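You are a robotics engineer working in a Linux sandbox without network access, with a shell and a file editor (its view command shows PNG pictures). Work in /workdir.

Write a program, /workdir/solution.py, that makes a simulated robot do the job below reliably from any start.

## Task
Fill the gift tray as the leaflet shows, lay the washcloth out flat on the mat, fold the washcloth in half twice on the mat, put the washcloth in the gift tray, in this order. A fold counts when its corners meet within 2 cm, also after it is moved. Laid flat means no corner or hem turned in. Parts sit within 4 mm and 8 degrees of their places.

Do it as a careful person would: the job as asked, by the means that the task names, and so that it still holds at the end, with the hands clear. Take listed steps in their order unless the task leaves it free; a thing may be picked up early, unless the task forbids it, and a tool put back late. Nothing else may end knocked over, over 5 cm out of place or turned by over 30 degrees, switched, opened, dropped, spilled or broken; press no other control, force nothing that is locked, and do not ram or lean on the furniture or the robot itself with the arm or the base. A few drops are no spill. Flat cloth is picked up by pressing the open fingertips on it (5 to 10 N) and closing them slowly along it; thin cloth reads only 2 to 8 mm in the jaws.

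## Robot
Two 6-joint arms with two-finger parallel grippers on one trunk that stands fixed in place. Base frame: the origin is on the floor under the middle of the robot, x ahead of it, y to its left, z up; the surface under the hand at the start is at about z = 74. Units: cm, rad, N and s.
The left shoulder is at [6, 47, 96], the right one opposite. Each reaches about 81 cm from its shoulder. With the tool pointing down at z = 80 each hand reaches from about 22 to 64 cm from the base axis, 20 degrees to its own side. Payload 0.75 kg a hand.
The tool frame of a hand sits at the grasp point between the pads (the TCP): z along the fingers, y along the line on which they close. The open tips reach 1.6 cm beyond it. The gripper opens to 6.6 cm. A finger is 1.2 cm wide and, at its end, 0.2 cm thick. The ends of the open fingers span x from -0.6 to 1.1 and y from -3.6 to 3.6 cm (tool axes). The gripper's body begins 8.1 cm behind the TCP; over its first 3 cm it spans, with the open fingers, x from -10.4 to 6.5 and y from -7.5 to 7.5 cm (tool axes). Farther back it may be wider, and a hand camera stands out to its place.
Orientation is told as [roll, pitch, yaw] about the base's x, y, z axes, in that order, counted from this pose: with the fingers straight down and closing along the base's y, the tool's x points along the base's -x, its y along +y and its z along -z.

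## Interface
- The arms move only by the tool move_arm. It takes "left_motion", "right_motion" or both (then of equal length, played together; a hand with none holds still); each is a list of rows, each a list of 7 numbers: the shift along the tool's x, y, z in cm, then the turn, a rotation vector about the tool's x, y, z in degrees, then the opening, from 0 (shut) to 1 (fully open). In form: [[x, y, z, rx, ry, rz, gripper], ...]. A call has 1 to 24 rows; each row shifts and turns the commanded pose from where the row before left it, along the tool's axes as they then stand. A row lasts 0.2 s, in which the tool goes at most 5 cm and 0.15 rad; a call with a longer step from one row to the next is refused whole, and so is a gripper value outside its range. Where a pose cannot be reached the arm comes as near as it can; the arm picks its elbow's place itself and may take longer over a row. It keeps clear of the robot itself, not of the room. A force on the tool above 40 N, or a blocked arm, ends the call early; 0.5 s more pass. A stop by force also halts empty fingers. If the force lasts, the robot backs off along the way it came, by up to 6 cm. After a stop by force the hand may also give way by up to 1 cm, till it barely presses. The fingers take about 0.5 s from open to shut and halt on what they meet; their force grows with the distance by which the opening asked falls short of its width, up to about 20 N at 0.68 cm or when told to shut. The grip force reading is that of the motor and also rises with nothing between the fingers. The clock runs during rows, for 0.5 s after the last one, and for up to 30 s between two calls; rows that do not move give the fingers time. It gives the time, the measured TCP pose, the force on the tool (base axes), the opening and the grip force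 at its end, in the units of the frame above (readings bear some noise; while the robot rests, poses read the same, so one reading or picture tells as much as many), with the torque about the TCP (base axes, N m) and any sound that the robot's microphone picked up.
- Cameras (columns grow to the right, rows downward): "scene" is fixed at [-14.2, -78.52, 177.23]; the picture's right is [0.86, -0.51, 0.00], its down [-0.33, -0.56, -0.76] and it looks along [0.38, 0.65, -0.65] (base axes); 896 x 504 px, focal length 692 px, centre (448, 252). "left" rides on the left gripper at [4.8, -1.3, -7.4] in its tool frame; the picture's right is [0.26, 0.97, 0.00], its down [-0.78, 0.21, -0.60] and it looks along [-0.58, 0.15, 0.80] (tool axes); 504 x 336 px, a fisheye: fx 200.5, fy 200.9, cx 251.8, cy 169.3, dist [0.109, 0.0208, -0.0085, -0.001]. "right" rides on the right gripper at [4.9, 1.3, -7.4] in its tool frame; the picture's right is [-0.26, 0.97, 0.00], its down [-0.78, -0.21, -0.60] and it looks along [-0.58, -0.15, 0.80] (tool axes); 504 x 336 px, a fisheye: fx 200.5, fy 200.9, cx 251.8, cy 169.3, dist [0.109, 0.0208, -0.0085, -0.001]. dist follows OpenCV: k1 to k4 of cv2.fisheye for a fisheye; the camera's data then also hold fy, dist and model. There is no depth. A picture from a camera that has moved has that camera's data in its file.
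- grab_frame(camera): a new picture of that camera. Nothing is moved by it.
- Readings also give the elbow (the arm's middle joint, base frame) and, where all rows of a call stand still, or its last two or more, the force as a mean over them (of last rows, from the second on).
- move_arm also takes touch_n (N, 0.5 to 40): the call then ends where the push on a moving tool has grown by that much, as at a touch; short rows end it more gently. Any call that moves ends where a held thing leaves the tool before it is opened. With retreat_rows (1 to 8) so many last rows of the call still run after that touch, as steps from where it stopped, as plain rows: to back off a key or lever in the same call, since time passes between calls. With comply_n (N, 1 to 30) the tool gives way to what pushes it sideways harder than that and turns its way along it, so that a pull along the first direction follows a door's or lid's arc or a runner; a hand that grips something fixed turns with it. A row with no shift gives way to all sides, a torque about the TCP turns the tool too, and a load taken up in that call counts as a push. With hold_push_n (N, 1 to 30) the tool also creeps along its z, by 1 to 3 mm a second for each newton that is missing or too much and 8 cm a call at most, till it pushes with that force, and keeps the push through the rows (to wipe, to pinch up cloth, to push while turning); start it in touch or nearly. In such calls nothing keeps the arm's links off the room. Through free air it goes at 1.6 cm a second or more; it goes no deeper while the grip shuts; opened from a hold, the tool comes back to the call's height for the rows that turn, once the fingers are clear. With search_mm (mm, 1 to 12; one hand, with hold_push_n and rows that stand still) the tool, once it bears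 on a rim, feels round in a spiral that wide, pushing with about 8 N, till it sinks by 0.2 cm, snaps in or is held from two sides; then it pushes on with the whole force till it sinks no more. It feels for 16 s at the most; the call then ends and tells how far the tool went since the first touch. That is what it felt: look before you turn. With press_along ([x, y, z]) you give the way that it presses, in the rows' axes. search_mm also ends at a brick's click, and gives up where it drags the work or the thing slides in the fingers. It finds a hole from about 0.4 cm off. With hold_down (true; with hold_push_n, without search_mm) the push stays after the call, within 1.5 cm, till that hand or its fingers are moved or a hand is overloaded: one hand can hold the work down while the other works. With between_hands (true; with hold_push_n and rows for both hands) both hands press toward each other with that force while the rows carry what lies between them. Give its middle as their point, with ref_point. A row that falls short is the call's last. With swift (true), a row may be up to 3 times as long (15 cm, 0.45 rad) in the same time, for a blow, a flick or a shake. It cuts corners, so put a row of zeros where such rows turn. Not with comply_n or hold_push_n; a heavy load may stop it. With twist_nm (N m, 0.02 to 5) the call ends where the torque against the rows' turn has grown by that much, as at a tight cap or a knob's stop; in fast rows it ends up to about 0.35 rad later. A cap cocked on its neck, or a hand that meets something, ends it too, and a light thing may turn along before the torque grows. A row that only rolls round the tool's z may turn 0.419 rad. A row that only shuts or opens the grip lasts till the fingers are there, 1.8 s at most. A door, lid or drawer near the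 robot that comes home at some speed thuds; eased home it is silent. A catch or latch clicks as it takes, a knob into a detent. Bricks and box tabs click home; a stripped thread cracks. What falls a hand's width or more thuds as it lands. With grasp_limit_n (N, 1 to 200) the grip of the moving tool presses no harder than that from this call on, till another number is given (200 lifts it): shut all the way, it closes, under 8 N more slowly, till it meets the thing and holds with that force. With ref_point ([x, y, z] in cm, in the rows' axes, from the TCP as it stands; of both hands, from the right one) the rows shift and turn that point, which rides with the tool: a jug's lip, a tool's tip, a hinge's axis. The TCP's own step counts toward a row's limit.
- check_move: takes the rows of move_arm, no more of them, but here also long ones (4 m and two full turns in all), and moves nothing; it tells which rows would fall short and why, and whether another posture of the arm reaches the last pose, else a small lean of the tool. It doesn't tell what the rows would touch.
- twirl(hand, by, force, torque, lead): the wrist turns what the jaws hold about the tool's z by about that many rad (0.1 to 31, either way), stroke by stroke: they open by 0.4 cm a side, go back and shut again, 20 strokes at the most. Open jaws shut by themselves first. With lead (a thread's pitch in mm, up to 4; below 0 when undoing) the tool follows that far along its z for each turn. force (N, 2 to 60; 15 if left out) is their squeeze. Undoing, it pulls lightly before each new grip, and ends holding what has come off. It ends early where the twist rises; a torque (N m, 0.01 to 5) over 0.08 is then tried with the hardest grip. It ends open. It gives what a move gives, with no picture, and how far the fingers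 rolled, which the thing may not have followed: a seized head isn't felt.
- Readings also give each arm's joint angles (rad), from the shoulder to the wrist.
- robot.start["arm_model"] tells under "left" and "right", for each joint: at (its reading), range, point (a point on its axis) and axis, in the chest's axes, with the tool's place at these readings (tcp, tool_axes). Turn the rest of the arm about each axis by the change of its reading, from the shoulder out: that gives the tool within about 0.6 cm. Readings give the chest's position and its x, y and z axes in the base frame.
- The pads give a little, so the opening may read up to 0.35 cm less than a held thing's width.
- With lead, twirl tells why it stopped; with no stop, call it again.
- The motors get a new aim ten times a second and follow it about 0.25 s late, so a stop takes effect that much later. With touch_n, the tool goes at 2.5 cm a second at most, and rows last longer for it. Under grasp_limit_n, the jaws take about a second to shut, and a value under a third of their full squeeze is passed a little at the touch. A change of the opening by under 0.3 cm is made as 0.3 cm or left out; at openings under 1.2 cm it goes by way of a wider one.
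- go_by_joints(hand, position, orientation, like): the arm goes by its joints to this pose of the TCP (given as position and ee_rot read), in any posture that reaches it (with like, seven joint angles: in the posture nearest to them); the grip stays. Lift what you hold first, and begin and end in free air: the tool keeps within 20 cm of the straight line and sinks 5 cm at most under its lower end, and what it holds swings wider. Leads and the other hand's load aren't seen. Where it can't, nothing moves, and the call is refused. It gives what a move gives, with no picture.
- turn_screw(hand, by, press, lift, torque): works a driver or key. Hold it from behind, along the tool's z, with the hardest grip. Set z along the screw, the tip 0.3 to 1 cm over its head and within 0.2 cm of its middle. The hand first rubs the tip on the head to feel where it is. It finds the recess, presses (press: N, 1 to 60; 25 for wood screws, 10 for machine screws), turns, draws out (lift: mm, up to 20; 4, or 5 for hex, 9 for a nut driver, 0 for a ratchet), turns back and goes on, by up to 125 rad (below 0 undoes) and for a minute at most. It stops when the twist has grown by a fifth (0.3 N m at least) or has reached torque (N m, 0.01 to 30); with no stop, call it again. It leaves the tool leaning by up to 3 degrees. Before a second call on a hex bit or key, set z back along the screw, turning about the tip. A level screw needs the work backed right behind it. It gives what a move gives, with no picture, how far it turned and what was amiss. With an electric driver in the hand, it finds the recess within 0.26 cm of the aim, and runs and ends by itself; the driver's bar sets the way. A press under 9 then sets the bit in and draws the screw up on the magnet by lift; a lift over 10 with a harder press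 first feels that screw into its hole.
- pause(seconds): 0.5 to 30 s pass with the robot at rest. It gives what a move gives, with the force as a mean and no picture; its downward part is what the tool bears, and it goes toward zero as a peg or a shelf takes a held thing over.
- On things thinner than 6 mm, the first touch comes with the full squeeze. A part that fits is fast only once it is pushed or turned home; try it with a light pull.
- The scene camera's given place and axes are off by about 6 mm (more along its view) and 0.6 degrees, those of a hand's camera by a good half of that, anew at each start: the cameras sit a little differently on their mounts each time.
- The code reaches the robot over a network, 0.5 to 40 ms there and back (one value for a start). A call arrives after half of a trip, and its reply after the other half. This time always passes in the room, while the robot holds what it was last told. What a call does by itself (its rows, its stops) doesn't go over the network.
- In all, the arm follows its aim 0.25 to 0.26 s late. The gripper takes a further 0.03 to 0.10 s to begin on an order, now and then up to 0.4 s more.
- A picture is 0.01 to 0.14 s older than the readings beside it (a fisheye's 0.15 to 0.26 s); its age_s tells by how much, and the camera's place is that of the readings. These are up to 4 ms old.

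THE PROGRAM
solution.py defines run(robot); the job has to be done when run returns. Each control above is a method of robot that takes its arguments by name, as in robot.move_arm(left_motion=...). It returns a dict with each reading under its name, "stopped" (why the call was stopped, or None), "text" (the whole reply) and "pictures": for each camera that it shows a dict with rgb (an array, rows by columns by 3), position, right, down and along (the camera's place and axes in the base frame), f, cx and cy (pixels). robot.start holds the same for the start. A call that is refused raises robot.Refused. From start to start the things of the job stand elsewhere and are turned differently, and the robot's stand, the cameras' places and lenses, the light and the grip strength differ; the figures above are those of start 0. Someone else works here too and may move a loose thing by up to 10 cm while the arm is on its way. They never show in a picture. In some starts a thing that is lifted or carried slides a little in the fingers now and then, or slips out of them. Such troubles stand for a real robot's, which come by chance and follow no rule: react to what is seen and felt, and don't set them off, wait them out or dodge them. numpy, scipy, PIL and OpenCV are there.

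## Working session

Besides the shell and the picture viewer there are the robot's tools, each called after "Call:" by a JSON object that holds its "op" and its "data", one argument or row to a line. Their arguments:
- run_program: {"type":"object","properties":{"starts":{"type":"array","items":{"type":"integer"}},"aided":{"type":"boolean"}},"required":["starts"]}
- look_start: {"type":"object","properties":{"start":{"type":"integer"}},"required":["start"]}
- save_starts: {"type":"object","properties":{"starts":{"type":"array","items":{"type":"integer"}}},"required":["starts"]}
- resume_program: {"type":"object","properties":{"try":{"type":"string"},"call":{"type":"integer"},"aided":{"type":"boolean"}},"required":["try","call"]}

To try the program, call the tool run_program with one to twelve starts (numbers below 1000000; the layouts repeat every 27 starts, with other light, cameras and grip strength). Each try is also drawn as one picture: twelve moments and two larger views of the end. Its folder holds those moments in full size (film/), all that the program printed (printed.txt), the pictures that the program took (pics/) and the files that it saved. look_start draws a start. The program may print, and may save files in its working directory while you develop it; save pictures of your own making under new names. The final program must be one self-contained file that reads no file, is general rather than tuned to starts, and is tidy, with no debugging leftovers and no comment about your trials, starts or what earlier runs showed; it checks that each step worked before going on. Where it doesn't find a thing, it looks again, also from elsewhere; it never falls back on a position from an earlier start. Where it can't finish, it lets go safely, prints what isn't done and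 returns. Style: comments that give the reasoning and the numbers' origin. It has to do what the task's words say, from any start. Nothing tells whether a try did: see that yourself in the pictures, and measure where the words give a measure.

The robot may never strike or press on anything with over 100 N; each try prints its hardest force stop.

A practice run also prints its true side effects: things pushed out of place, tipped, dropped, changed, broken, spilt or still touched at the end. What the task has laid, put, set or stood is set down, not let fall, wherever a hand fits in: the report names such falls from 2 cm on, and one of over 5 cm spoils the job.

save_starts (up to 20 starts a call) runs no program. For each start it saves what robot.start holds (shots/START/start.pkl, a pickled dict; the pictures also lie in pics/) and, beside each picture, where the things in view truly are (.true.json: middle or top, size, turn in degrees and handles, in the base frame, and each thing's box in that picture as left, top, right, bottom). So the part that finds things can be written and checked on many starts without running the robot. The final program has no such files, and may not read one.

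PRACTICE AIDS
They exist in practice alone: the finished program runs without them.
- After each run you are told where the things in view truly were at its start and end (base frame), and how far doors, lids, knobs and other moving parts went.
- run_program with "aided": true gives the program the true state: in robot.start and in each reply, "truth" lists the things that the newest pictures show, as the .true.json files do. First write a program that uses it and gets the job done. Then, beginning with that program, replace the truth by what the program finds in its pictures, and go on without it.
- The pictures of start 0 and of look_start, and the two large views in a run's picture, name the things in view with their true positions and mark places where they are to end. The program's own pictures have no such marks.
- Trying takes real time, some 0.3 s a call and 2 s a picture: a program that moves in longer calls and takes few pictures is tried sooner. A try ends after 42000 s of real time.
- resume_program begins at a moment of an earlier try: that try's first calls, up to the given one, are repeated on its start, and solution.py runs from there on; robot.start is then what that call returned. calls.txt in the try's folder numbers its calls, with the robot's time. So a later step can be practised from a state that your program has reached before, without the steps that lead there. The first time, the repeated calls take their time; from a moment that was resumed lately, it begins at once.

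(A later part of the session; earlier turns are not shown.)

```bash
cd /workdir; cat src/g_outline.py src/h_layers.py; cat dev/e16.py
```

```text
# ---------------------------------------------------------------------------
# The cloth as seen from above
# ---------------------------------------------------------------------------

CLOTH_SIDE = 29.7   # measured on the flat cloth
CELL = 0.2          # the size of a pixel on the table, seen from 40 cm


def cloth_hull(views, area):
    """Points that all pictures show as cloth: the room that it may take."""
    layers = []
    for z in TABLE + np.array([0.5, 2.0, 3.5, 5.0]):
        grid = level_grid(*area, 1.0, z)
        seen, cloth = (sum(view.at(image(view), grid) for view in views) for image in
                       (lambda view: view.clear, lambda view: view.mask("cloth")))
        layers.append(grid[(seen > 1.5) & (cloth > 0.7 * seen)])
    return np.vstack(layers)


class Tip:
    """A convex corner of the outline: its number on the outline, its place, the
    direction in which it points and its angles (degrees) at 2.5 and 6 cm from it."""

    def __init__(self, index, point, outward, angles):
        self.index, self.point, self.outward, self.angles = index, point, outward, angles
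        # A true corner of the cloth is square at both distances.
        self.squareness = np.exp(-np.sum(((np.array(angles) - 90) / (28, 35)) ** 2))


class Outline:
    """The largest patch of a level plane that no picture shows as anything but cloth.
    A part that stands up hides ground from one side only, so two sides give its footprint."""

    def __init__(self, views, area, z=MAT_TOP + 0.25, cell=CELL):
        grid = level_grid(*area, cell, z)
        shown = np.array([view.at(view.clear, grid) > 0.99 for view in views])
        cloth = np.where(shown, [view.at(view.mask("cloth"), grid) for view in views], 1.0).min(0)
        seen = shown.any(0)
        patch = cv2.morphologyEx(np.uint8((cloth > 0.5) & seen), cv2.MORPH_CLOSE, disc(2))
        patch = cv2.morphologyEx(patch, cv2.MORPH_OPEN, disc(1))
        contours = cv2.findContours(patch, cv2.RETR_EXTERNAL, cv2.CHAIN_APPROX_NONE)[0]
        contour = max(contours, key=cv2.contourArea, default=np.zeros((1, 1, 2), np.int32))
        self.area = cv2.contourArea(contour) * cell ** 2
        columns, rows = contour[:, 0].T
        # Evenly spaced points, anticlockwise, and whether the pictures show what lies beyond each.
        points = gaussian_filter1d(grid[rows, columns], 1.2, axis=0, mode="wrap")
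        lengths = np.cumsum(norm(points - np.roll(points, 1, axis=0)))
        marks = np.arange(0, lengths[-1] + 1e-9, CELL)
        self.points = np.array([np.interp(marks, lengths, axis) for axis in points.T]).T
        open_view = cv2.erode(np.uint8(seen), disc(2), borderValue=0)
        self.real = np.interp(marks, lengths, open_view[rows, columns]) > 0.99
        self.middle = self.points.mean(0)

    def angles(self, distance):
        """The inner angle at each point, between the points so far before and after it."""
        before, after = (np.roll(self.points, int(way * distance / CELL), axis=0) - self.points for way in (1, -1))
        return np.degrees(np.arctan2(np.cross(after, before)[:, 2], (before * after).sum(1))) % 360, unit(unit(before) + unit(after))

    def tips(self):
        (near, inward), (far, _) = self.angles(2.5), self.angles(6.0)
        span = int(2.5 / CELL)
        sharpest = minimum_filter1d(near, 2 * span + 1, mode="wrap")
        whole = minimum_filter1d(self.real, 2 * span + 1, mode="wrap")
        return [Tip(k, self.points[k], -inward[k], (near[k], far[k]))
                for k in np.flatnonzero((near == sharpest) & (near < 140) & whole)]

    def hems(self, step):
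        """Points at even steps along the outline, as tips that are not square at all."""
        along = unit(np.roll(self.points, -8, axis=0) - np.roll(self.points, 8, axis=0))
        return [Tip(k, self.points[k], np.cross(along[k], UP), (180, 180))
                for k in range(0, len(self.points), int(step / CELL)) if self.real[k]]

    def bulge(self, first, second):
        """How far the outline stands out, and in, from the straight line between two of
        its points, going anticlockwise from the first."""
        part = np.roll(self.points, -first, axis=0)[:(second - first) % len(self.points) + 1]
        beside = np.cross(part - part[0], unit(part[-1] - part[0]))[:, 2]
        return beside.max(), -beside.min()

    def chord(self, outward, length):
        """The middle of the foremost line across a corner that is so long, and how far
        behind the corner's tip it lies: half its length, if the corner is square and single."""
        aside = np.cross(UP, outward)
        points = self.points[np.argsort(-self.points @ outward)]
        low, high = np.minimum.accumulate(points @ aside), np.maximum.accumulate(points @ aside)
        k = np.argmax(high - low >= length)
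        return points[k] + ((low[k] + high[k]) / 2 - points[k] @ aside) * aside, (points[0] - points[k]) @ outward

    def box(self):
        """The corners of the four-sided figure whose sides fit the outline, anticlockwise,
        and the farthest that the outline strays from it."""
        corners = cv2.boxPoints(cv2.minAreaRect(np.float32(self.points[:, :2]))).astype(float)
        corners = corners[np.argsort([bearing(corner - corners.mean(0)) for corner in corners])]
        points = self.points[:, :2]
        for _ in range(3):
            along = unit(np.roll(corners, -1, axis=0) - corners)
            normals = np.c_[along[:, 1], -along[:, 0]]
            beside = points @ normals.T - (corners * normals).sum(1)
            lines = []
            for side in range(4):
                own = points[(beside.argmax(1) == side) & self.real]
                own = own if len(own) > 5 else corners[[side, (side + 1) % 4]]
                dx, dy, x, y = cv2.fitLine(np.float32(own), cv2.DIST_HUBER, 0.3, 0.01, 0.01).ravel()
                lines.append(np.cross([x, y, 1.0], [x + dx, y + dy, 1.0]))
            crossings = np.cross(np.roll(lines, 1, axis=0), lines)
            corners = crossings[:, :2] / np.where(np.abs(crossings[:, 2:]) < 1e-6, 1e-6, crossings[:, 2:])
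        stray = max(np.abs(beside.max(1)).max(), cdist(corners, points).min(1).max() - 0.4)
        return np.c_[corners, np.full(4, self.points[0, 2])], stray


# ---------------------------------------------------------------------------
# How the corners of the folded cloth lie on one another
# ---------------------------------------------------------------------------

NEAR_END, FAR_END, ON_MAT, IN_TRAY = range(4)   # both ends of the strip, then the packet in two places
# The layers of a fold lie 0.6 cm apart, so the second fold leaves the inner one pi * 0.6 =
# 1.9 cm too long. A slant of the first fold moves half of that to the strip's other end.
# For that the upper layer stands out by this much at the near end, and short at the far one.
SKEW = np.array([1.1, -1.0])
FACING = np.array([heading(angle)[:2] for angle in (12, 34, 56, 78)])


class Corner:
    """An open corner of the folded cloth: the point of the floor where its outermost
    edges cross, and the two directions that they face."""

    def __init__(self, stage, point, first, second):
        self.stage, self.point, self.first, self.second = stage, point, first, second
        self.axes = np.c_[first, second, UP]

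    def at(self, *offset):
        return self.point + self.axes @ offset

    def edge(self, view):
        """The points of a picture's outline round the corner, in its axes; None if they are hidden."""
        outline = Outline([view], (self.point[:2] - 11, self.point[:2] + 11), self.point[2], 0.08)
        spots = ((outline.points - self.point) @ self.axes)[:, :2]
        own = norm(spots - spots[spots.sum(1).argmax()]) < 3
        return spots[own] if outline.area > 20 and outline.real[own].all() else None

    def follow(self, view):
        """Moves the point to where a picture from above shows it; returns that sight."""
        spots = self.edge(view)
        if spots is None or norm(spots.max(0)) > 5:
            raise Lost("the washcloth is no longer where it was")
        self.point = self.at(*spots.max(0), 0)
        return (view.eye - self.point) @ self.axes, ((spots - spots.max(0)) @ FACING.T).max(0)

    def sight(self, view):
        """The camera's place, and how far out it sees the cloth reach in some directions."""
        spots = self.edge(view)
        return None if spots is None else ((view.eye - self.point) @ self.axes, (spots @ FACING.T).max(0))


class Layers:
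    """The layers of plain cloth cannot be told apart in a picture, but its outline is seen to
    1 mm, and a slanted view shifts high corners against low ones. So many guesses are drawn from
    the way that folds scatter, and each wanders till it fits the outlines that have been seen."""

    def __init__(self, chance):
        self.chance, self.sights = chance, {}
        self.luck = chance.normal(size=(200, 31))

    @staticmethod
    def corners(luck):
        """For each stage the corners of all guesses, from the lowest layer up, in a Corner's axes."""
        wild = np.sinh(0.5 * luck) / 0.5   # big slips are less rare than a bell curve has them
        skew = SKEW + 0.7 * wild[:, :2]
        slide = (skew[:, :1] - skew[:, 1:]) / 3 + 0.35 * wild[:, 2:3] + 0.2 * wild[:, 3:5]
        near, far = np.c_[-slide[:, 0], skew[:, 0]], np.c_[slide[:, 1], skew[:, 1]]
        upper, lower = near + (1.75, -0.5) + 0.3 * wild[:, 5:7], far + 0.12 * wild[:, 7:9]
        packet = np.stack([-lower, lower, upper, -upper], 1) / 2
        packet[:, 2:] += 0.5 * wild[:, None, 9:11]
        carried = packet + 0.28 * wild[:, 11:19].reshape(-1, 4, 2)
        places = np.hstack([np.stack([0 * near, near, 0 * far, far], 1), packet, carried])
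        # Corners that do not lie on the floor float: by so much, give or take so much.
        usual, spread = np.array([(0.1, 0.4), (1.0, 0.7)] * 2 + [(0.1, 0.4), (0.7, 0.3), (1.1, 0.75), (2.3, 0.6)] * 2).T
        stages = np.split(np.dstack([places, np.maximum(0.3, usual + spread * luck[:, 19:])]), (2, 4, 8), axis=1)
        return [stage - stage.max(1, keepdims=True) * (1, 1, 0) for stage in stages]

    @staticmethod
    def misses(corners, sight):
        """How much farther than the guesses a picture shows the cloth to reach."""
        eye, reach = sight
        shadows = eye[:2] + (corners - eye)[..., :2] * eye[2] / (eye[2] - corners[..., 2:])
        return reach - (shadows @ FACING.T).max(1)

    def misfit(self, luck):
        """Minus the log of each guess's likelihood. A shift of all corners together is free."""
        total, stages = 0.0, self.corners(luck)
        for stage, sights in self.sights.items():
            misses = np.stack([self.misses(stages[stage], sight) for sight in sights], 1)
            misses -= misses.mean(1, keepdims=True) @ FACING @ np.linalg.pinv(FACING)
            total = total + 4 * np.log1p((misses ** 2).mean(2) / 0.16 ** 2).sum(1)
        return total

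    def sift(self):
        """Metropolis steps that keep the bell curve of the luck, at first with a lenient misfit."""
        misfit, shape = self.misfit(self.luck), self.luck.shape
        for leniency in np.maximum(np.geomspace(8, 0.125, 900), 1):
            share = self.chance.uniform(size=shape) ** 2 * (self.chance.uniform(size=shape) < 0.12)
            luck = np.sqrt(1 - share ** 2) * self.luck + share * self.chance.normal(size=shape)
            new = self.misfit(luck)
            better = new - misfit < leniency * self.chance.exponential(size=len(luck))
            self.luck[better], misfit[better] = luck[better], new[better]

    def middle(self, corner, view):
        """The point of the floor under the mean of a corner's layers, by a new picture from above."""
        corners = self.corners(self.luck)[corner.stage]
        shift = np.linalg.pinv(FACING) @ self.misses(corners, corner.follow(view)).mean(0)
        return corner.at(*corners.mean((0, 1))[:2] + shift, 0)

    def odds(self):
        """The share of the guesses in which all corners meet within 2 cm, at every stage."""
        places = [corners[..., :2] for corners in self.corners(self.luck)]
        return np.all([norm(stage[:, None] - stage[:, :, None]).max((1, 2)) < 2 for stage in places], axis=0).mean()
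# ---- edge-push experiments ----
LIMIT = 1130
ORDER = [1, 9, 10, 13, 16, 19, 22, 25, 26]
class TimeUp(Exception): pass
def cloth_truth():
    w = LOG.truth['washcloth']; return apply(G, w['own_corners']), w['lies_open']
def report(tag, **k):
    C, o = cloth_truth(); LOG.note('state', name=tag, C=C, open=o, B=apply(G, LOG.truth['washcloth']['corners']), centre=apply(G, LOG.truth['washcloth']['centre']), **k); return C
_see = Spreader.see_cloth
def see_cloth(self):
    if LOG.time > LIMIT and not self.late: raise TimeUp()
    n = LOG.n; o = _see(self); LOG.note('outline', first=n, points=o.points, real=o.real, truth=cloth_truth()); report('seen'); return o
Spreader.see_cloth = see_cloth
Folder.late = False
def stage(self, tag, arm=None, **k):
    arm = arm or self.folding_arm(); report(tag, tip=tips_of(arm.tool), w=arm.width, F=arm.force, lean=round(lean_of(arm.tool)), order=self.order, **k)
Folder.stage = stage
Folder.inspect = lambda self, corner, offsets: report('inspect', stage=corner.stage, point=corner.point, axes=corner.axes, order=self.order)
Folder.judge = lambda self, least: None
def true_middle(self, corner, view):
    corner.follow(view); C = cloth_truth()[0]; own = np.argsort(norm(level(C - corner.point)))[:2]
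    return np.r_[C[own, :2].mean(0), corner.point[2]]
Layers.middle = true_middle
def carry_on_mat(p):
    (corner,) = p.open_corners; arm = p.right; out = corner.second
    p.tray_lays = lambda corner, yaw: [(0, None, None, None)]
    try: yaw = p.take_packet(corner)
    finally: del p.tray_lays
    p.go({arm: p.packet_path(corner.at(*PACKET_GRIP, 0), out, yaw, PACKET_LAY)}, 10); p.stage('claid', arm)
    p.release([arm], 1.5 * out, 4.5); p.stage('cdone', arm)

FOLD_SHIFT, FOLD_SKEW = 0.15, 0.0
def frame(p):
    C = cloth_truth()[0][p.order]; way = unit(level(C[1] + C[2] - C[0] - C[3])); out = np.cross(way, UP); out *= -np.sign(out[0]); return C, way, out
def offsets(p):
    C, way, out = frame(p); a, b = C[3] - C[0], C[2] - C[1]
    return np.array([a @ way, a @ out, b @ way, b @ out])
def trial_note(p, arm, phase, par):
    report('trim', phase=phase, par=par, o=offsets(p), order=p.order, tool=arm.tool, tip=tips_of(arm.tool), F=arm.force, w=arm.width, arm=arm.name)
def insist(p, arm, path, speed, opening=None):
    any(p.move_both({arm: path}, speed, None if opening is None else {arm: opening}, free=False) for _ in range(3))
def edge_push(p, arm, **par):
    C, way, out = frame(p); gap = 1.5 + 1.2 * np.tan(np.radians(21 + par['tilt']))
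    d, hem, low = (-out, C[2] - par['inset'] * unit(level(C[2] - C[3])), 1) if par['kind'] == 'B' else (way, C[3] - par['inset'] * out, 0)
    gap += max(0.0, (C[1] - C[2]) @ out if par['kind'] == 'B' else (C[3] - C[0]) @ way) * (par['height'] < 0.6)
    def at(x, z=0.0): return p.scooping(arm, np.r_[(hem + (x - gap) * d)[:2], MAT_TOP + par['height'] + z], -d, par['tilt'])
    if not arm.can(at(0), at(0, 6), at(gap + 2.5)): say('cannot', par); return
    p.rise(arm) if norm(level(tips_of(arm.tool) - hem)) > 8 else None
    p.go({arm: [at(0, 6)]}, 22, openings={arm: 0}); trial_note(p, arm, 'before', par)
    p.go({arm: [at(0, 1.5)]}, 8); insist(p, arm, [at(0)], 4); trial_note(p, arm, 'down', par)
    for x in np.arange(0.9, gap + 2.6, 0.5):
        insist(p, arm, [at(x)], 3); trial_note(p, arm, 'step', par); o = offsets(p)
        if o[3] < -1.1 or o[2] > 0.9 or (frame(p)[0][low] - C[low]) @ d > 1.1: break
    insist(p, arm, [at(x - 1.5, 0.5), at(x - 1.5, 6)], 6); trial_note(p, arm, 'done', par)
def take_sides_y(p, corners, shift):
    A = p.folding_arm(); B = p.other(A); plan = p.side_pinches(corners); opening = 4.6
    middles = middles_of(corners); k = np.argmax(B.side * middles[:, 1]); inward = unit(level(middles[k - 2] - middles[k]))
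    point = p.ground(middles[k] + (opening / 2 - 1.17) * inward + shift * AHEAD)
    yaw = B.azimuth(point) + wrap(bearing(inward) + 90 - B.azimuth(point), 180); M = p.scooping(B, point, inward, 11, yaw)
    p.go({B: [p.above(B, M)], A: [p.above(A, plan[A][0])]}, openings={B: opening, A: PINCH})
    p.go({B: [raised(M, 3.0)]}, 15); p.go({B: [raised(M, 2.0)]}, 5); p.go({B: [p.bearing_down(B, M, opening)]}, 4, free=False); p.stage('ypressed', B)
    p.grip(B, 0); p.go({B: [p.carrying(B, point + 2 * inward + 1.5 * UP, yaw)]}, 6); p.stage('ylifted', B)
    C = cloth_truth()[0]; M = plan[A][0]; mid = (C[p.order[0]] + C[p.order[3]]) / 2
    M = shifted(M, level(mid - 1.5 * inward + FOLD_SHIFT * AHEAD - tips_of(M))); p.press_and_close({A: M})
    if min(A.width, B.width * 1.3) < CLOTH_LAYER: raise Lost('a hand missed the washcloth')
    tips = {A: tips_of(M), B: point + 2 * inward}; left, right = tips[p.left], tips[p.right]
    return (left + right) / 2, norm(left - right), wrap(bearing(left - right) - 90), {A: plan[A][1], B: yaw}
def fold_once(p, corners, kind, par):
    A = p.folding_arm(); B = p.other(A)
    middle, span, swing, yaws = take_sides_y(p, corners, par['shift']) if kind == 'Y' else p.take_sides(corners)
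    report('taken', kind=kind, par=par, order=p.order, tips=[tips_of(a.tool) for a in (A, B)], w=[A.width, B.width])
    length = CLOTH_SIDE / 2 - PINCH / 2
    lifts = [p.abreast(middle + height * UP, span, swing, yaws) for height in (3, length + 3 + 2 * (kind == 'Y'))]
    p.go({arm: lifts[0][arm] + lifts[1][arm] for arm in p.arms}, 12, free=False)
    x, y = p.mat[:2, 3]
    end = np.array([max(45.5, x - 2.5), np.clip(6.5 * A.side, y - 3.2, y + 3.2), MAT_TOP])
    holds = {arm: (arm.side * span / 2 * heading(90), yaws[arm] - swing) for arm in p.arms}
    p.cloth_at = end - 6 * AHEAD; paths = p.lay_paths(holds, end, AHEAD, length, 7)
    if kind == 'Y': paths[B] = [B.leaning(raised(M, h), TIPS) for M, h in zip(paths[B], (2, 2, 1, 0.5))]
    def note(phase): report('lay', phase=phase, o=offsets(p), order=p.order, w=[A.width, B.width], kind=kind)
    p.go({arm: path[:1] for arm, path in paths.items()}, 12, free=False); note('hang')
    p.go({arm: path[1:] for arm, path in paths.items()}, 12, free=False); note('end')
    if kind == 'EP':
        p.release([B], AHEAD); note('B released')
        if np.abs(offsets(p)).max() < 3: edge_push(p, B, **par)
        p.release([A], AHEAD); note('released')
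    else:
        p.release(p.arms, AHEAD); note('released')
        if kind == 'E' and np.abs(offsets(p)).max() < 3: edge_push(p, B, **par)
    pick = lambda *v: v[p.dice.integers(len(v))]
    for arm, more in ((B, dict(kind='B', height=pick(0.65, 0.85), tilt=pick(0, 12), inset=pick(2.5, 5))), (A, dict(kind='A', height=pick(0.65, 0.85), tilt=pick(0, 15), inset=2.5))):
        o = offsets(p)
        if np.abs(o).max() < 3 and o[3] > -0.2 and o[2] < 0.45: edge_push(p, arm, **more)
    for arm in p.arms: p.rise(arm); p.grip(arm, FULL_OPEN) if arm.opening == 0 else None
    note('final')
def E(tilt, height, inset, kind='E'): return kind, dict(kind='B', tilt=tilt, height=height, inset=inset)
def Y(shift): return 'Y', dict(shift=shift)
PLAN = [[E(0, 0.15, 2.5), Y(-0.65), E(30, 0.15, 2.5)], [E(0, 0.65, 2.5), E(15, 0.15, 2.5, 'EP'), Y(-1.4)], [E(15, 0.4, 2.5), Y(-2.1), E(0, 0.65, 5)],
        [E(30, 0.15, 2.5), E(0, 0.65, 2.5, 'EP'), Y(-0.65)], [Y(-1.4), E(0, 0.15, 5), E(15, 0.65, 2.5)], [E(0, 0.4, 2.5, 'EP'), Y(-0.65), E(15, 0.15, 5)],
        [E(15, 0.65, 2.5), E(30, 0.4, 5), Y(-2.1)], [E(15, 0.15, 5), E(0, 0.65, 5), Y(-1.4)], [Y(-0.65), E(30, 0.15, 2.5, 'EP'), E(0, 0.4, 2.5)]]
def cloth_main(p, lay):
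    count = ORDER.index(lay) if lay in ORDER else lay % 9; p.dice = np.random.default_rng(lay); folds = 0
    for turn in itertools.count():
        try:
            p.late = False
            if p.open_corners: say('UNFOLD'); p.unfold()
            corners = p.spread(); C = report('FLAT'); p.late = True
            side = p.folding_arm().side; p.order = [int(np.argmax(C[:, :2] @ v)) for v in ((1, side), (1, -side), (-1, -side), (-1, side))]
            folds += 1; fold_once(p, corners, *PLAN[count][(folds - 1) % 3]); report('fold1', order=p.order)
            if LOG.time > LIMIT + 50: return
            p.check_strip(0)
            way, out = p.fold_again(); p.check_packet(ON_MAT, way, out, 0); LOG.grab_frame(camera='scene')
            if LOG.time > LIMIT + 80: return
            if folds == 2 or count % 3 == 0 and folds == 1 or LOG.time > LIMIT - 100:
                way, out = p.put_in_tray(); LOG.grab_frame(camera='scene'); p.check_packet(IN_TRAY, way, out, 0); audit(p, 'cloth')
                if LOG.time > LIMIT - 60: return
            else: carry_on_mat(p)
        except Lost as e:
            say('LOST', e); p.put_down()
def main(robot):
    global G
    p = Worker(robot); p.mat, views = calibrate(p); lay = layout()
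    LOG.note('cal', mat=p.mat, errors={a.name: a.errors for a in p.arms}, mounts={a.name: a.mounts for a in p.arms})
    G = p.mat @ inv(upright(*LOG.truth['mat']['top'], 0))
    p.take_stock(views); audit(p, 'stock')
    try: p.fill_tray(); audit(p, 'filled')
    except Trouble as e:
        say('RIGID FAILED', traceback.format_exc()); print('RIGID', e)
        for arm in p.arms: p.rise(arm); p.grip(arm, FULL_OPEN)
    p.cloth_at = p.cloth_points.mean(0); p.cloth_points = np.zeros((0, 3))
    try: cloth_main(p, lay)
    except TimeUp: pass
run = logged(main)
```

```bash
cd /workdir; cat src/e_bench.py
```

```text
# ---------------------------------------------------------------------------
# Looking for things, moving among them, taking them and setting them down
# ---------------------------------------------------------------------------

def hand_solids(width, margin):
    """Fingers and body of a hand; the camera stands out at the body's front."""
    return finger_solids(width, margin) + [
        box_solid((-10.4 - margin, -7.5 - margin, -25), (6.5 + margin, 7.5 + margin, -8.1 + margin)),
        box_solid((2, -3.5, -12), (7.0 + margin, 3.5, -6.5 + margin))]


def inside(points, solids):
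    return np.any([(points @ solid[:, :3].T <= solid[:, 3]).all(-1) for solid in solids], axis=0)


def backed(M, distance):
    return M @ pose((0, 0, -distance))


class Grip:
    """A way to hold a thing: a point between the fingertips in its frame, the
    direction (yaw) in which the jaws close, what they then read and how far they open
    before, and a tilt about the line of closing."""

    def __init__(self, point, closing, width, opening, tilt=0.0):
        R = rot(np.radians(tilt) * heading(closing)) @ spin(closing - 90) @ DOWN_AXES
        self.tool = pose(point - R @ TIPS, R)
        self.width, self.opening, self.cost = width, opening, 0.0


# For each shape, best first: the height of the fingertips above its foot, the
# direction of closing, its width there and the opening. In its place the insert
# stands 1.1 cm above the rim, and the gifts have neighbours along x, but for the
# soap, which has the card along y. The tips end 1.3 cm or more above the insert.
GRIPS = {INSERT: [(2.1, 90, 5.8, 6.6)], REST: [(0.9, 90, 3.2, 5.0)],
         CARD: [(3.4, 90, 0.25, 3.0), (4.6, 0, 6.0, 6.6)], SOAP: [(2.9, 0, 6.0, 6.6), (2.9, 90, 2.2, 4.2)],
         CANDLE: [(2.9, 90, 4.2, 6.2)], BOTTLE: [(3.3, 90, 3.2, 5.2)], BALM: [(3.6, 90, 1.7, 3.8)]}


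def grips(shape, places):
    """The grips with level jaws and fingers from above at all of a thing's places,
    the most upright first. Past 50 degrees the hand's body would touch the table."""
    # An insert that has fallen among the gifts may have to be taken off its middle.
    offsets = (0, 4, -4) if shape is INSERT and places[0][2, 3] > MAT_TOP + 0.25 else (0,)
    kinds, found = [(pose((x, 0, height)), *kind) for x in offsets for height, *kind in GRIPS[shape]], []
    if shape is SOAP:   # lying flat, it can also be taken by its top and its foot
        kinds.append((pose(shape.middle, rot([0, np.pi / 2, 0])), 0, shape.size[2], 6.2))
    for rank, (frame, closing, width, opening) in enumerate(kinds):
        # On a thing that lies, the tips reach past its middle as far as the table allows.
        room = (places[0] @ frame)[2, 3] - apply(places[0], shape.points)[:, 2].min()
        for flip, tilt in itertools.product((0, 180), range(-90, 91, 5)):
            grip = Grip(np.zeros(3), closing + flip, width, opening, tilt)
            lean = lean_of(places[0] @ frame @ grip.tool)
            bite = min(0.9, room - 0.15 - np.sin(np.radians(lean))) * (lean_of(places[0]) > 45)
            grip.tool = frame @ backed(grip.tool, -max(0.0, bite))
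            tools = [place @ grip.tool for place in places]
            grip.cost = max(map(lean_of, tools)) / 10 + 10 * rank
            if all(M[2, 2] < 0 and lean_of(M) <= 51 and abs(M[2, 1]) < 0.4 for M in tools):
                found.append(grip)
    return sorted(found, key=lambda grip: grip.cost)


# The arm strays by 2 to 3 mm even on a short way, and the seats leave 1.5 to 2 mm
# in all. So a part comes in tilted and short of its seat: its low side dips in,
# meets the far wall and draws the light tray along, till the high side drops in too.
# The slopes along x and y (degrees) are about two thirds of those that would jam.
ENTRY_SLOPES = {INSERT: (3, 4.5), CARD: (6, 12), SOAP: (7, 7), CANDLE: (10, 10), BOTTLE: (13, 13), BALM: (18, 18)}
ENTRY_SHORT, ENTRY_PAST = 0.28, 0.2


class Entry:
    """A sweep of a part over its seat in a level direction, in the axes of the seat's rim."""

    def __init__(self, shape, way):
        self.way = np.sign(way) if shape.period else unit(way)
        self.slope = np.radians(ENTRY_SLOPES[shape]) * self.way[:2]
        self.start = -ENTRY_SHORT * self.way
        dips = np.abs(self.slope) * shape.size[:2] / 2
        # A block goes across first, so that its long sides guide it while it goes along.
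        self.legs = [self.way * (0, 1, 0), self.way * (1, 0, 0)] if shape.period else [self.way]
        # The height of the foot's middle when it lands, and of its high side above that.
        self.landing, self.dip = (dips[0] - dips[1], dips[0]) if shape.period else (0.0, norm(dips))

    def at(self, place, z, shares=(1, 1)):
        return pose(place * (1, 1, 0) + UP * z, rot(np.cross(UP, np.r_[self.slope * shares, 0])))


# The share of a thing's edge points that a true fit has at least, where it is not 0.45.
LEAST_SHARE = {TRAY: 0.3, CARD: 0.3, INSERT: 0.55}


class Bench(Body):
    """The robot with what it knows of its table."""

    def __init__(self, robot):
        super().__init__(robot)
        self.things = {shape: Thing(shape) for shape in (TRAY, INSERT, REST, CARD, SOAP, CANDLE, BOTTLE, BALM)}
        self.mat = None
        self.cloth_points = np.zeros((0, 3))

    def known(self, *but):
        return [thing for thing in self.things.values() if thing.offset is not None and thing not in but]

    def load(self, arm):
        return [thing for thing in self.known() if thing.rides_on(arm)]

    def busy(self, arm):
        """Whether a hand holds a thing, or up to four layers of cloth."""
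        return bool(self.load(arm)) or (arm.opening == 0 and 0.12 < arm.width < 1.5)

    def floor(self, point):
        on_mat = np.abs(apply(inv(self.mat), point)[:2]).max() < MAT_HALF
        return MAT_TOP if on_mat else TABLE

    def other(self, arm):
        return self.right if arm is self.left else self.left

    def nearest(self, point):
        return self.left if point[1] > 0 else self.right

    # ---- moving

    def obstacles(self, *but):
        return np.vstack([np.zeros((0, 3))] + [thing.points for thing in self.known(*but)])

    @staticmethod
    def clashes(M, solids, points):
        """Whether solids in the tool frame would hold any of the points at the pose M."""
        return inside(apply(inv(M), points[norm(points - M[:3, 3]) < 22]), solids).any()

    def solids(self, arm, width, margin):
        """The hand and a box round each thing that it carries, in the tool frame."""
        solids = hand_solids(width, margin)
        for thing in self.load(arm):
            to_thing = inv(thing.pose) @ arm.tool
            box = box_solid(thing.shape.low - margin, thing.shape.high + margin)
            solids.append(np.c_[box[:, :3] @ to_thing[:3, :3], box[:, 3] - box[:, :3] @ to_thing[:3, 3]])
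        return solids

    def move(self, arm, *path, **options):
        arrived = super().move(arm, *path, **options)
        self.check_hold(arm)
        return arrived

    def travel(self, arm, goal, opening=None, speed=25.0):
        """Goes up, across and down to a pose. A load goes no higher than it takes to
        clear the things on the way: what slips from a low hand does not fall far."""
        self.make_way(self.other(arm), goal)
        load, start = self.load(arm), arm.tool
        solids = self.solids(arm, max(arm.width, opening or 0), 0.8)
        points = np.vstack([self.obstacles(*load), self.cloth_points])
        lowest = min(start[2, 3], goal[2, 3]) if load else TABLE + 12
        for z in lowest + np.arange(0, 24):
            ends = [M if z <= M[2, 3] else arm.leaning(raised(M, z - M[2, 3])) for M in (start, goal)]
            joints = [arm.solve(M, WRIST_REACH + 0.7) for M in ends]
            if any(q is None for q in joints):
                continue
            way = [pose(ends[0][:3, 3] + share * (ends[1] - ends[0])[:3, 3],
                        arm.true(joints[0] + share * (joints[1] - joints[0]))[:3, :3])
                   for share in np.linspace(0, 1, 24)[1:-1]]
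            # Under way the arm sags by up to 1.5 cm more than where it comes to rest.
            sags = [min(1.5, *(norm((M - end)[:2, 3]) / 3 for end in ends)) for M in way]
            if not any(self.clashes(raised(M, -sag), solids, points) or arm.meets_plate(M) for M, sag in zip(way, sags)):
                break
        path = [M for M, plain in zip(ends, (start, goal)) if M is not plain] + [goal]
        if not self.move(arm, *path, speed=speed, opening=opening):
            raise Lost(f"the {arm.name} hand was stopped on its way")

    def parking(self, arm):
        return arm.reaching((30, arm.side * 38, 102), -arm.side * 50, 10)

    def rise(self, arm):
        """Lifts a low hand straight up, clear of all that stands on the table."""
        above = arm.leaning(raised(arm.tool, TABLE + 13 - arm.tool[2, 3]))
        if arm.tool[2, 3] < TABLE + 11.5 and arm.can(above):
            self.move(arm, above)

    def make_way(self, arm, goal):
        """Parks an empty hand if it is within 32 cm of where the other one is going."""
        near = arm.side * (arm.tool[1, 3] - goal[1, 3]) < 32
        if near and not self.busy(arm) and norm(arm.tool[:3, 3] - self.parking(arm)[:3, 3]) > 3:
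            self.rise(arm)
            self.move(arm, self.parking(arm), speed=25)

    # ---- looking

    def area(self):
        """The table within reach; it ends 2.4 cm before the mat, and 70 cm either side of its middle."""
        x, y = self.mat[:2, 3]
        return (x - MAT_HALF - 1.4, max(-72, y - 66)), (68, min(60, y + 66))

    def survey(self, turn=0.0):
        """Pictures of the whole table from three distances a side. A loaded hand stays."""
        arms = [arm for arm in self.arms if not self.busy(arm)]
        views = [self.look(arm) for arm in self.arms if arm not in arms]
        for arm in arms:
            self.rise(arm)
        for x, z, tilt in ((26, 103, 0), (37, 104, 4), (45, 102, 16)):
            paths = {arm: [arm.reaching((x, arm.side * (31 - turn / 3), z), -arm.side * turn, tilt)] for arm in arms}
            self.move_both(paths, 25, {arm: FULL_OPEN for arm in arms})
            views += [self.look(arm) for arm in arms]
        return views

    def views_of(self, arm, point, distance):
        """Pictures of a place from two sides, for depth."""
        views = []
        for turn, ahead in ((-35, 0), (35, 14)):
            M = arm.viewing(point, distance, arm.azimuth(point) + turn, 0, ahead)
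            if M is not None:
                aside = shifted(M, heading(arm.azimuth(point) + 90) * turn * distance / 130)
                self.travel(arm, aside if arm.can(aside) else M, FULL_OPEN)
                views.append(self.look(arm))
        return views

    def spot(self, thing, views, area, fallen=False):
        """Searches pictures for a thing; True if it is there."""
        floors = [TABLE + 0.25]
        insert = self.things[INSERT]
        if thing.shape in POCKETS and insert.carrier is self.things[TRAY]:
            floors += [insert.pose[2, 3] + INSERT_TOP - depth for depth in (0, POCKET_DEPTH)]
        if thing.shape is CARD:
            floors.append(TABLE + 0.9)   # in its rest
        riders = [other for other in self.known() if other.rides_on(thing)]
        last, seat = None if thing.offset is None else thing.pose, None
        host = self.things[TRAY] if thing is insert else insert
        if thing.shape in SEATS and last is not None and host.rides_on(self.things[TRAY]) | (thing is insert):
            seat = host.pose @ SEATS[thing.shape]
            seat = seat if norm((seat - last)[:2, 3]) < 3 else None
        M = search(thing.shape, views, self.known(thing, *riders), area, floors, last, seat, fallen)
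        if M is None:
            return False
        if thing.offset is not None and thing.shape.period < 360 and M[2, 2] > 0.9:
            # Of the turns that look alike, the one nearest to the last known is meant.
            change = yaw_of(thing.pose) - yaw_of(M)
            M = M @ upright(0, 0, 0, change - (wrap(change, 180) if thing.shape.period else 0))
        support = self.support(thing, M)
        if lean_of(M) > 60:   # the pictures tell the height of a lying thing less well than its floor does
            floor = support.pose[2, 3] + TRAY_FLOOR if support else self.floor(M[:3, 3])
            M = raised(M, max(0.0, floor - apply(M, thing.shape.points)[:, 2].min()))
        thing.settle(M, support)
        if thing.shape is TRAY and insert.seated:
            any(self.refit(insert, view) for view in views)
        return True

    def support(self, thing, M):
        """The thing that another one stands in, if any."""
        for shape in (INSERT, REST, TRAY) if thing.shape in POCKETS else (TRAY,) if thing.shape is INSERT else ():
            host = self.things[shape]
            if host.offset is not None and (np.abs(apply(inv(host.pose), M[:3, 3])[:2]) < shape.size[:2] / 2).all():
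                return host
        return None

    def around(self, place):
        low, high = self.area()
        return np.maximum(place[:2] - 16, low), np.minimum(place[:2] + 16, high)

    def find(self, thing, places=(), fallen=False):
        """Looks for a thing round its last place, or closely at other likely places,
        and then over the whole table, twice. Returns the pictures that show it."""
        spots = [] if thing.offset is None else [(thing.middle, 30), (thing.middle, 19)]
        for place, distance in spots + [(place, 19) for place in places]:
            place = np.r_[place[:2], TABLE + 2]
            arm = self.nearest(place)
            if self.busy(arm):   # the other hand looks across, from well away
                arm, distance = self.other(arm), distance + 22
            views = self.views_of(arm, place, distance)
            if views and self.spot(thing, views, self.around(place), fallen):
                return views
        for turn in (0, 60):
            views = self.survey(turn)
            if self.spot(thing, views, self.area(), fallen):
                return views
        raise Trouble(f"the {thing.name} was not found")

    def refit(self, thing, view, swivels=()):
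        """Corrects a thing's pose by a close picture; False if it is not about there.
        A held thing is also tried as if it had swivelled in the jaws by so many degrees."""
        if thing.shape is CARD and isinstance(thing.carrier, Thing):
            thing = thing.carrier   # seen from above, a standing card is a mere line
        held = isinstance(thing.carrier, Arm)
        spread, axes = (HELD, view.tool) if held else (ASKEW if 5 < lean_of(thing.pose) < 85 else RESTING, None)
        reaches = (5.0, 11.0, 25.0)
        if thing.shape is TRAY:
            # From close by its pale, parallel edges are mistaken for one another, and
            # the pictures that found it are better. This one only confirms them.
            spread, reaches = np.array(RESTING) / 25, (3.5,)
        fits = []
        while len(fits) < len(reaches) and not any(fit[1] > 0.75 for fit in fits):
            fits.append(fit_shape(thing.shape, thing.pose, [view], self.known(thing), reaches[len(fits)], spread, axes))
        M, share, count = max(fits, key=lambda fit: fit[1])
        for swivel in swivels:
            guess = view.tool @ pose(R=rot([0, np.radians(swivel), 0])) @ thing.offset
            fit = fit_shape(thing.shape, guess, [view], self.known(thing), 14.0, spread, axes)
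            if fit[1] > share + 0.08:
                M, share, count = fit
        say("refit", thing.name, "held" * held, to_six(inv(thing.pose) @ M) * [1, 1, 1, 57, 57, 57], round(share, 2), count)
        if share < LEAST_SHARE.get(thing.shape, 0.45) or count < 20:
            return False
        if thing.shape is INSERT and thing.seated:
            # The insert is a close fit in the tray and far easier to see, so it places both.
            tray = M @ inv(BAY)
            thing.carrier.settle(upright(*tray[:2, 3], M[2, 3] - TRAY_FLOOR, yaw_of(tray)), None)
        else:
            thing.settle(M, thing.carrier)
        return True

    # ---- taking and setting down

    def riders(self, thing):
        return [other for other in self.known() if other.rides_on(thing)]

    def top(self, thing):
        return max(other.points[:, 2].max() for other in [thing] + self.riders(thing))

    def best_grip(self, arm, thing, *places):
        """The cheapest grip that suits all the places, or None. Leaning costs, and so
        does a wrist near the end of its roll, which leaves no room to correct."""
        points, best = self.obstacles(thing, *self.riders(thing)), None
        for grip in grips(thing.shape, places):
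            tools = [place @ grip.tool for place in places]
            if best and grip.cost >= best.cost:
                break
            if not all(arm.can(M, backed(M, 4)) for M in tools):
                continue
            if any(self.clashes(M, hand_solids(grip.opening if M is tools[0] else grip.width + 0.8, 0.1), points)
                   for M in tools):
                continue
            roll = max(abs(arm.solve(M)[5]) for M in tools)
            grip.cost += roll / 10 + 10 * max(0.0, roll - 2.7)
            if not best or grip.cost < best.cost:
                best = grip
        return best

    def check_hold(self, arm):
        """Raises Lost if the thing in a hand has slipped out: the jaws have closed."""
        for thing in self.load(arm):
            if thing.carrier is arm and arm.width < 0.5 * thing.held_width:
                thing.settle(thing.pose, None)
                raise Lost(f"the {thing.name} slipped out of the {arm.name} hand")

    def close_on(self, arm, thing, grip, limit=200):
        """Brings the jaws round a thing and shuts them. Returns the tool's target."""
        depth = self.top(thing) - apply(thing.pose @ grip.tool, TIPS)[2]
        self.travel(arm, arm.leaning(backed(thing.pose @ grip.tool, depth + 2.5)), grip.opening)
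        # The last look comes as late as it can, for the thing may have been moved.
        if not self.refit(thing, self.look(arm)):
            raise Lost(f"the {thing.name} is no longer where it was")
        target = thing.pose @ grip.tool
        self.move(arm, backed(target, depth + 0.7), speed=10)
        self.creep(arm, backed(target, depth + 0.5), TIPS, 0.15, 2)
        self.move(arm, target, speed=3, free=False, touch_n=20)
        say("take", thing.name, apply(inv(target), apply(arm.tool, TIPS)) - TIPS, arm.force)
        if (inv(target) @ arm.tool)[2, 3] > -0.6:
            self.grip(arm, 0, limit)
            say("width", arm.width, arm.squeeze)
            # The pads give by up to 0.35 cm.
            if max(grip.width - 0.5, grip.width / 3) < arm.width < grip.width + 0.25:
                return target
            self.grip(arm, grip.opening)
        self.move(arm, backed(target, depth + 2.0), speed=10)
        raise Lost(f"the {arm.name} hand missed the {thing.name}")

    def take(self, arm, thing, goal):
        """Grips a thing so that it can be set down at the goal, and lifts it clear."""
        grip = self.best_grip(arm, thing, thing.pose, goal)
        if grip is None:
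            raise Lost(f"the {arm.name} hand has no grip on the {thing.name}")
        target = self.close_on(arm, thing, grip)
        # A thing that stands in a seat must leave it straight up.
        lift = 2.4 if thing.carrier in (self.things[REST], self.things[INSERT]) else 1.5
        # Closing centres the thing between the pads, and squares it to them.
        slide = (inv(arm.tool) @ target)[:3, 3] * (1, 0, 1)
        thing.settle(arm.tool @ pose(slide) @ inv(grip.tool), arm)
        thing.held_width = arm.width
        self.move(arm, raised(target, lift), speed=8)

    def let_go(self, arm, thing, carrier):
        """Opens the jaws by no more than neighbours allow, and backs off."""
        thing.settle(thing.pose, carrier)
        self.grip(arm, min(arm.width + 1.4, FULL_OPEN))
        self.move(arm, arm.leaning(backed(arm.tool, self.top(thing) - apply(arm.tool, TIPS)[2] + 2.5)), speed=12)

    def hover(self, arm, thing, goal):
        """Carries a thing to a pose and sees how it now sits in the jaws."""
        self.travel(arm, goal @ inv(thing.offset), speed=18)
        view = self.look(arm)
        self.check_hold(arm)
        self.refit(thing, view)
        return view

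    def set_down(self, arm, thing, goal):
        self.hover(arm, thing, raised(goal, 1.5))
        self.move(arm, raised(goal, -0.25) @ inv(thing.offset), speed=6, free=False)
        say("set down", thing.name, to_six(inv(goal) @ thing.pose), arm.force)
        self.let_go(arm, thing, None)
        thing.settle(shifted(goal, (thing.pose - goal)[:3, 3] * (1, 1, 0)), None)

    def lookout(self, arm, thing, host, mouth):
        """A place near a seat's mouth from where the held thing leaves edges of the
        host in view, both lengthwise and across. Near and low places are preferred."""
        solids, points = self.solids(arm, arm.width, 0.6), self.obstacles(thing)
        stand_in, choices = Thing(thing.shape), [(0.0, (0, 0, 7))]
        for offset in itertools.product((0, -5, 5), (4, -4, 10), (2.5, 7)):
            stand_in.settle(mouth @ pose(offset), None)
            M = stand_in.pose @ inv(thing.offset)
            if arm.can(M) and not self.clashes(M, solids, points):
                edges = visible_edges(host.shape, host.pose, arm.view.moved_to(M), self.known(host, thing) + [stand_in])
                shown = min(45, *np.abs(edges[:, 3:5]).sum(0))
                choices.append((shown - norm(offset) / 2 - 2 * offset[2], offset))
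        return mouth @ pose(max(choices)[1])

    def entries(self, arm, thing, host, mouth):
        """The sweeps that the arm can make without touching the parts nearby. It
        strays most along its reach, so those that go that way come first."""
        inward = host.pose[:3, :3].T @ heading(arm.azimuth(mouth[:3, 3]) + 180) * (1, 1, 0)
        solids, points, found = hand_solids(arm.width, 0.15), self.obstacles(thing), []
        for turn in (0, 180, 90, 270):
            way = spin(turn) @ inward
            if thing.shape is INSERT:
                way[1] = 1.0   # toward the end wall, not the small stops
            entry = Entry(thing.shape, way)
            tools = [mouth @ M @ inv(thing.offset) for M in (entry.at(entry.start, 1.0), entry.at(0.4 * entry.way, -0.5))]
            if arm.can(*tools) and not any(self.clashes(M, solids, points) for M in tools):
                found.append(entry)
        return found

    def sweep(self, arm, thing, mouth, entry, depth):
        """Works a held part into its seat; True if it went all the way down."""
        def go(place, z, shares, speed=1.5):
            self.move(arm, mouth @ entry.at(place, z, shares) @ inv(thing.offset), speed=speed, free=False)
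            say("sweep", np.r_[place[:2], z], to_six(inv(mouth) @ thing.pose) * [1, 1, 1, 57, 57, 57], arm.force)
            return (inv(mouth) @ thing.pose)[:3, 3]

        above = mouth @ entry.at(entry.start, entry.dip + 0.5) @ inv(thing.offset)
        self.travel(arm, raised(above, 0.7), speed=12)
        self.move(arm, above, speed=4)
        self.creep(arm, above, thing.offset[:3, 3], 0.15, 2)
        say("way", entry.way)
        # The arm gives by 1 cm to 8 N, and a part that hangs by one end swivels in the jaws
        # from 5 N on. So the aim lies only 3 mm below the part, and runs ahead of it
        # till friction is overcome.
        aim, shares = entry.start, (1, 1)
        foot = go(aim, entry.landing - 0.3, shares, 2)
        rim = max(0.0, foot[2] - entry.landing)
        for leg in entry.legs:
            if leg is not entry.legs[0]:
                foot = go(aim + 0.2 * entry.legs[0], rim - entry.landing - 0.25, shares)
                aim, shares = foot + 0.1 * entry.legs[0], (1, 0)
            for lead in (0.3, 0.7, 1.1):
                aim = aim + leg * (ENTRY_PAST + lead - aim @ leg)
                foot = go(aim, max(foot[2] - 0.25, -0.7), shares)
                if foot @ leg > ENTRY_PAST - 0.05:
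                    break
        # It keeps pushing on, tilted, till the high side is well below the rim.
        for z in (0.55, 0.85):
            aim = aim + 0.25 * entry.way
            foot = go(aim, rim - entry.dip - z, shares)
            if foot[2] < rim - entry.dip - 0.25:
                foot = go(foot, min(foot[2] - 0.3, -1.1), (0, 0), 2)
                return go(foot, -depth - 0.4, (0, 0), 3)[2] < rim + 0.45 - depth
        return False

    def tap(self, arm, card, mouth):
        """Pictures do not tell how far the card stands out of the jaws, and it slides under a
        push. So it is touched down on the wood between its slot and the soap's pocket."""
        place = mouth @ pose((0, -0.82, 0))
        self.travel(arm, raised(place, 1.2) @ inv(card.offset), speed=12)
        self.move(arm, raised(place, -0.45) @ inv(card.offset), speed=3, free=False)
        say("tap", to_six(inv(place) @ card.pose) * [1, 1, 1, 57, 57, 57], arm.force)
        card.settle(raised(card.pose, (mouth - card.pose)[2, 3]), arm)

    def fit_in(self, arm, thing, host, seat, depth, tries):
        """Puts a held thing into its seat (a pose in the host), so deep below a rim.
        False if it would not go in; it is then still held."""
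        def mouth():
            return host.pose @ raised(seat, depth)

        for attempt in range(tries):
            view = self.hover(arm, thing, self.lookout(arm, thing, host, mouth()))
            if not self.refit(host, view):
                self.find(self.things[TRAY])
                self.refit(host, self.hover(arm, thing, self.lookout(arm, thing, host, mouth())))
            entries = self.entries(arm, thing, host, mouth())
            if not entries:
                break
            if thing.shape is CARD:
                self.tap(arm, thing, mouth())
            if self.sweep(arm, thing, mouth(), entries[attempt % len(entries)], depth):
                # The tray has come along: the seat is where the part is.
                tray = self.things[TRAY]
                tray.settle(shifted(tray.pose, (thing.pose - host.pose @ seat)[:3, 3] * (1, 1, 0)), None)
                self.let_go(arm, thing, host)
                thing.settle(host.pose @ seat, host)
                return True
            # It may have swivelled, so it comes out with room to spare and is looked at.
            height = mouth()[2, 3] + 1.0 + thing.shape.size[0] / 10 - thing.pose[2, 3]
            self.move(arm, arm.leaning(raised(arm.tool, height)), speed=6)
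            self.refit(thing, self.look(arm), (-10, 10, -20, 20, -30, 30))
        return False

    def persist(self, thing, step, tries=5):
        """Runs a step on a thing; after a failed grasp it finds the thing and starts over."""
        for _ in range(tries):
            try:
                return step()
            except Lost as reason:
                say("LOST", reason)
                # Jaws that have shut over a pocket would grip it from inside as they open.
                for arm in self.arms:
                    if not self.busy(arm):
                        self.rise(arm)
                # It may have been moved along with what it stands in.
                tray, rest = self.things[TRAY], self.things[REST]
                if thing.rides_on(tray):
                    self.find(tray)
                sought = rest if thing.rides_on(rest) else thing
                if not isinstance(sought.carrier, Arm):
                    views = self.find(sought, fallen=True)
                    # What has fallen may have knocked the gifts over.
                    for gift in self.known(sought, *(self.things[shape] for shape in (TRAY, INSERT, REST, CARD))):
                        if gift.carrier in (tray, None) and norm(gift.middle - sought.middle) < 18:
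                            self.spot(gift, views, self.around(gift.middle), fallen=True)
        raise Trouble(f"the {thing.name} could not be handled")
```

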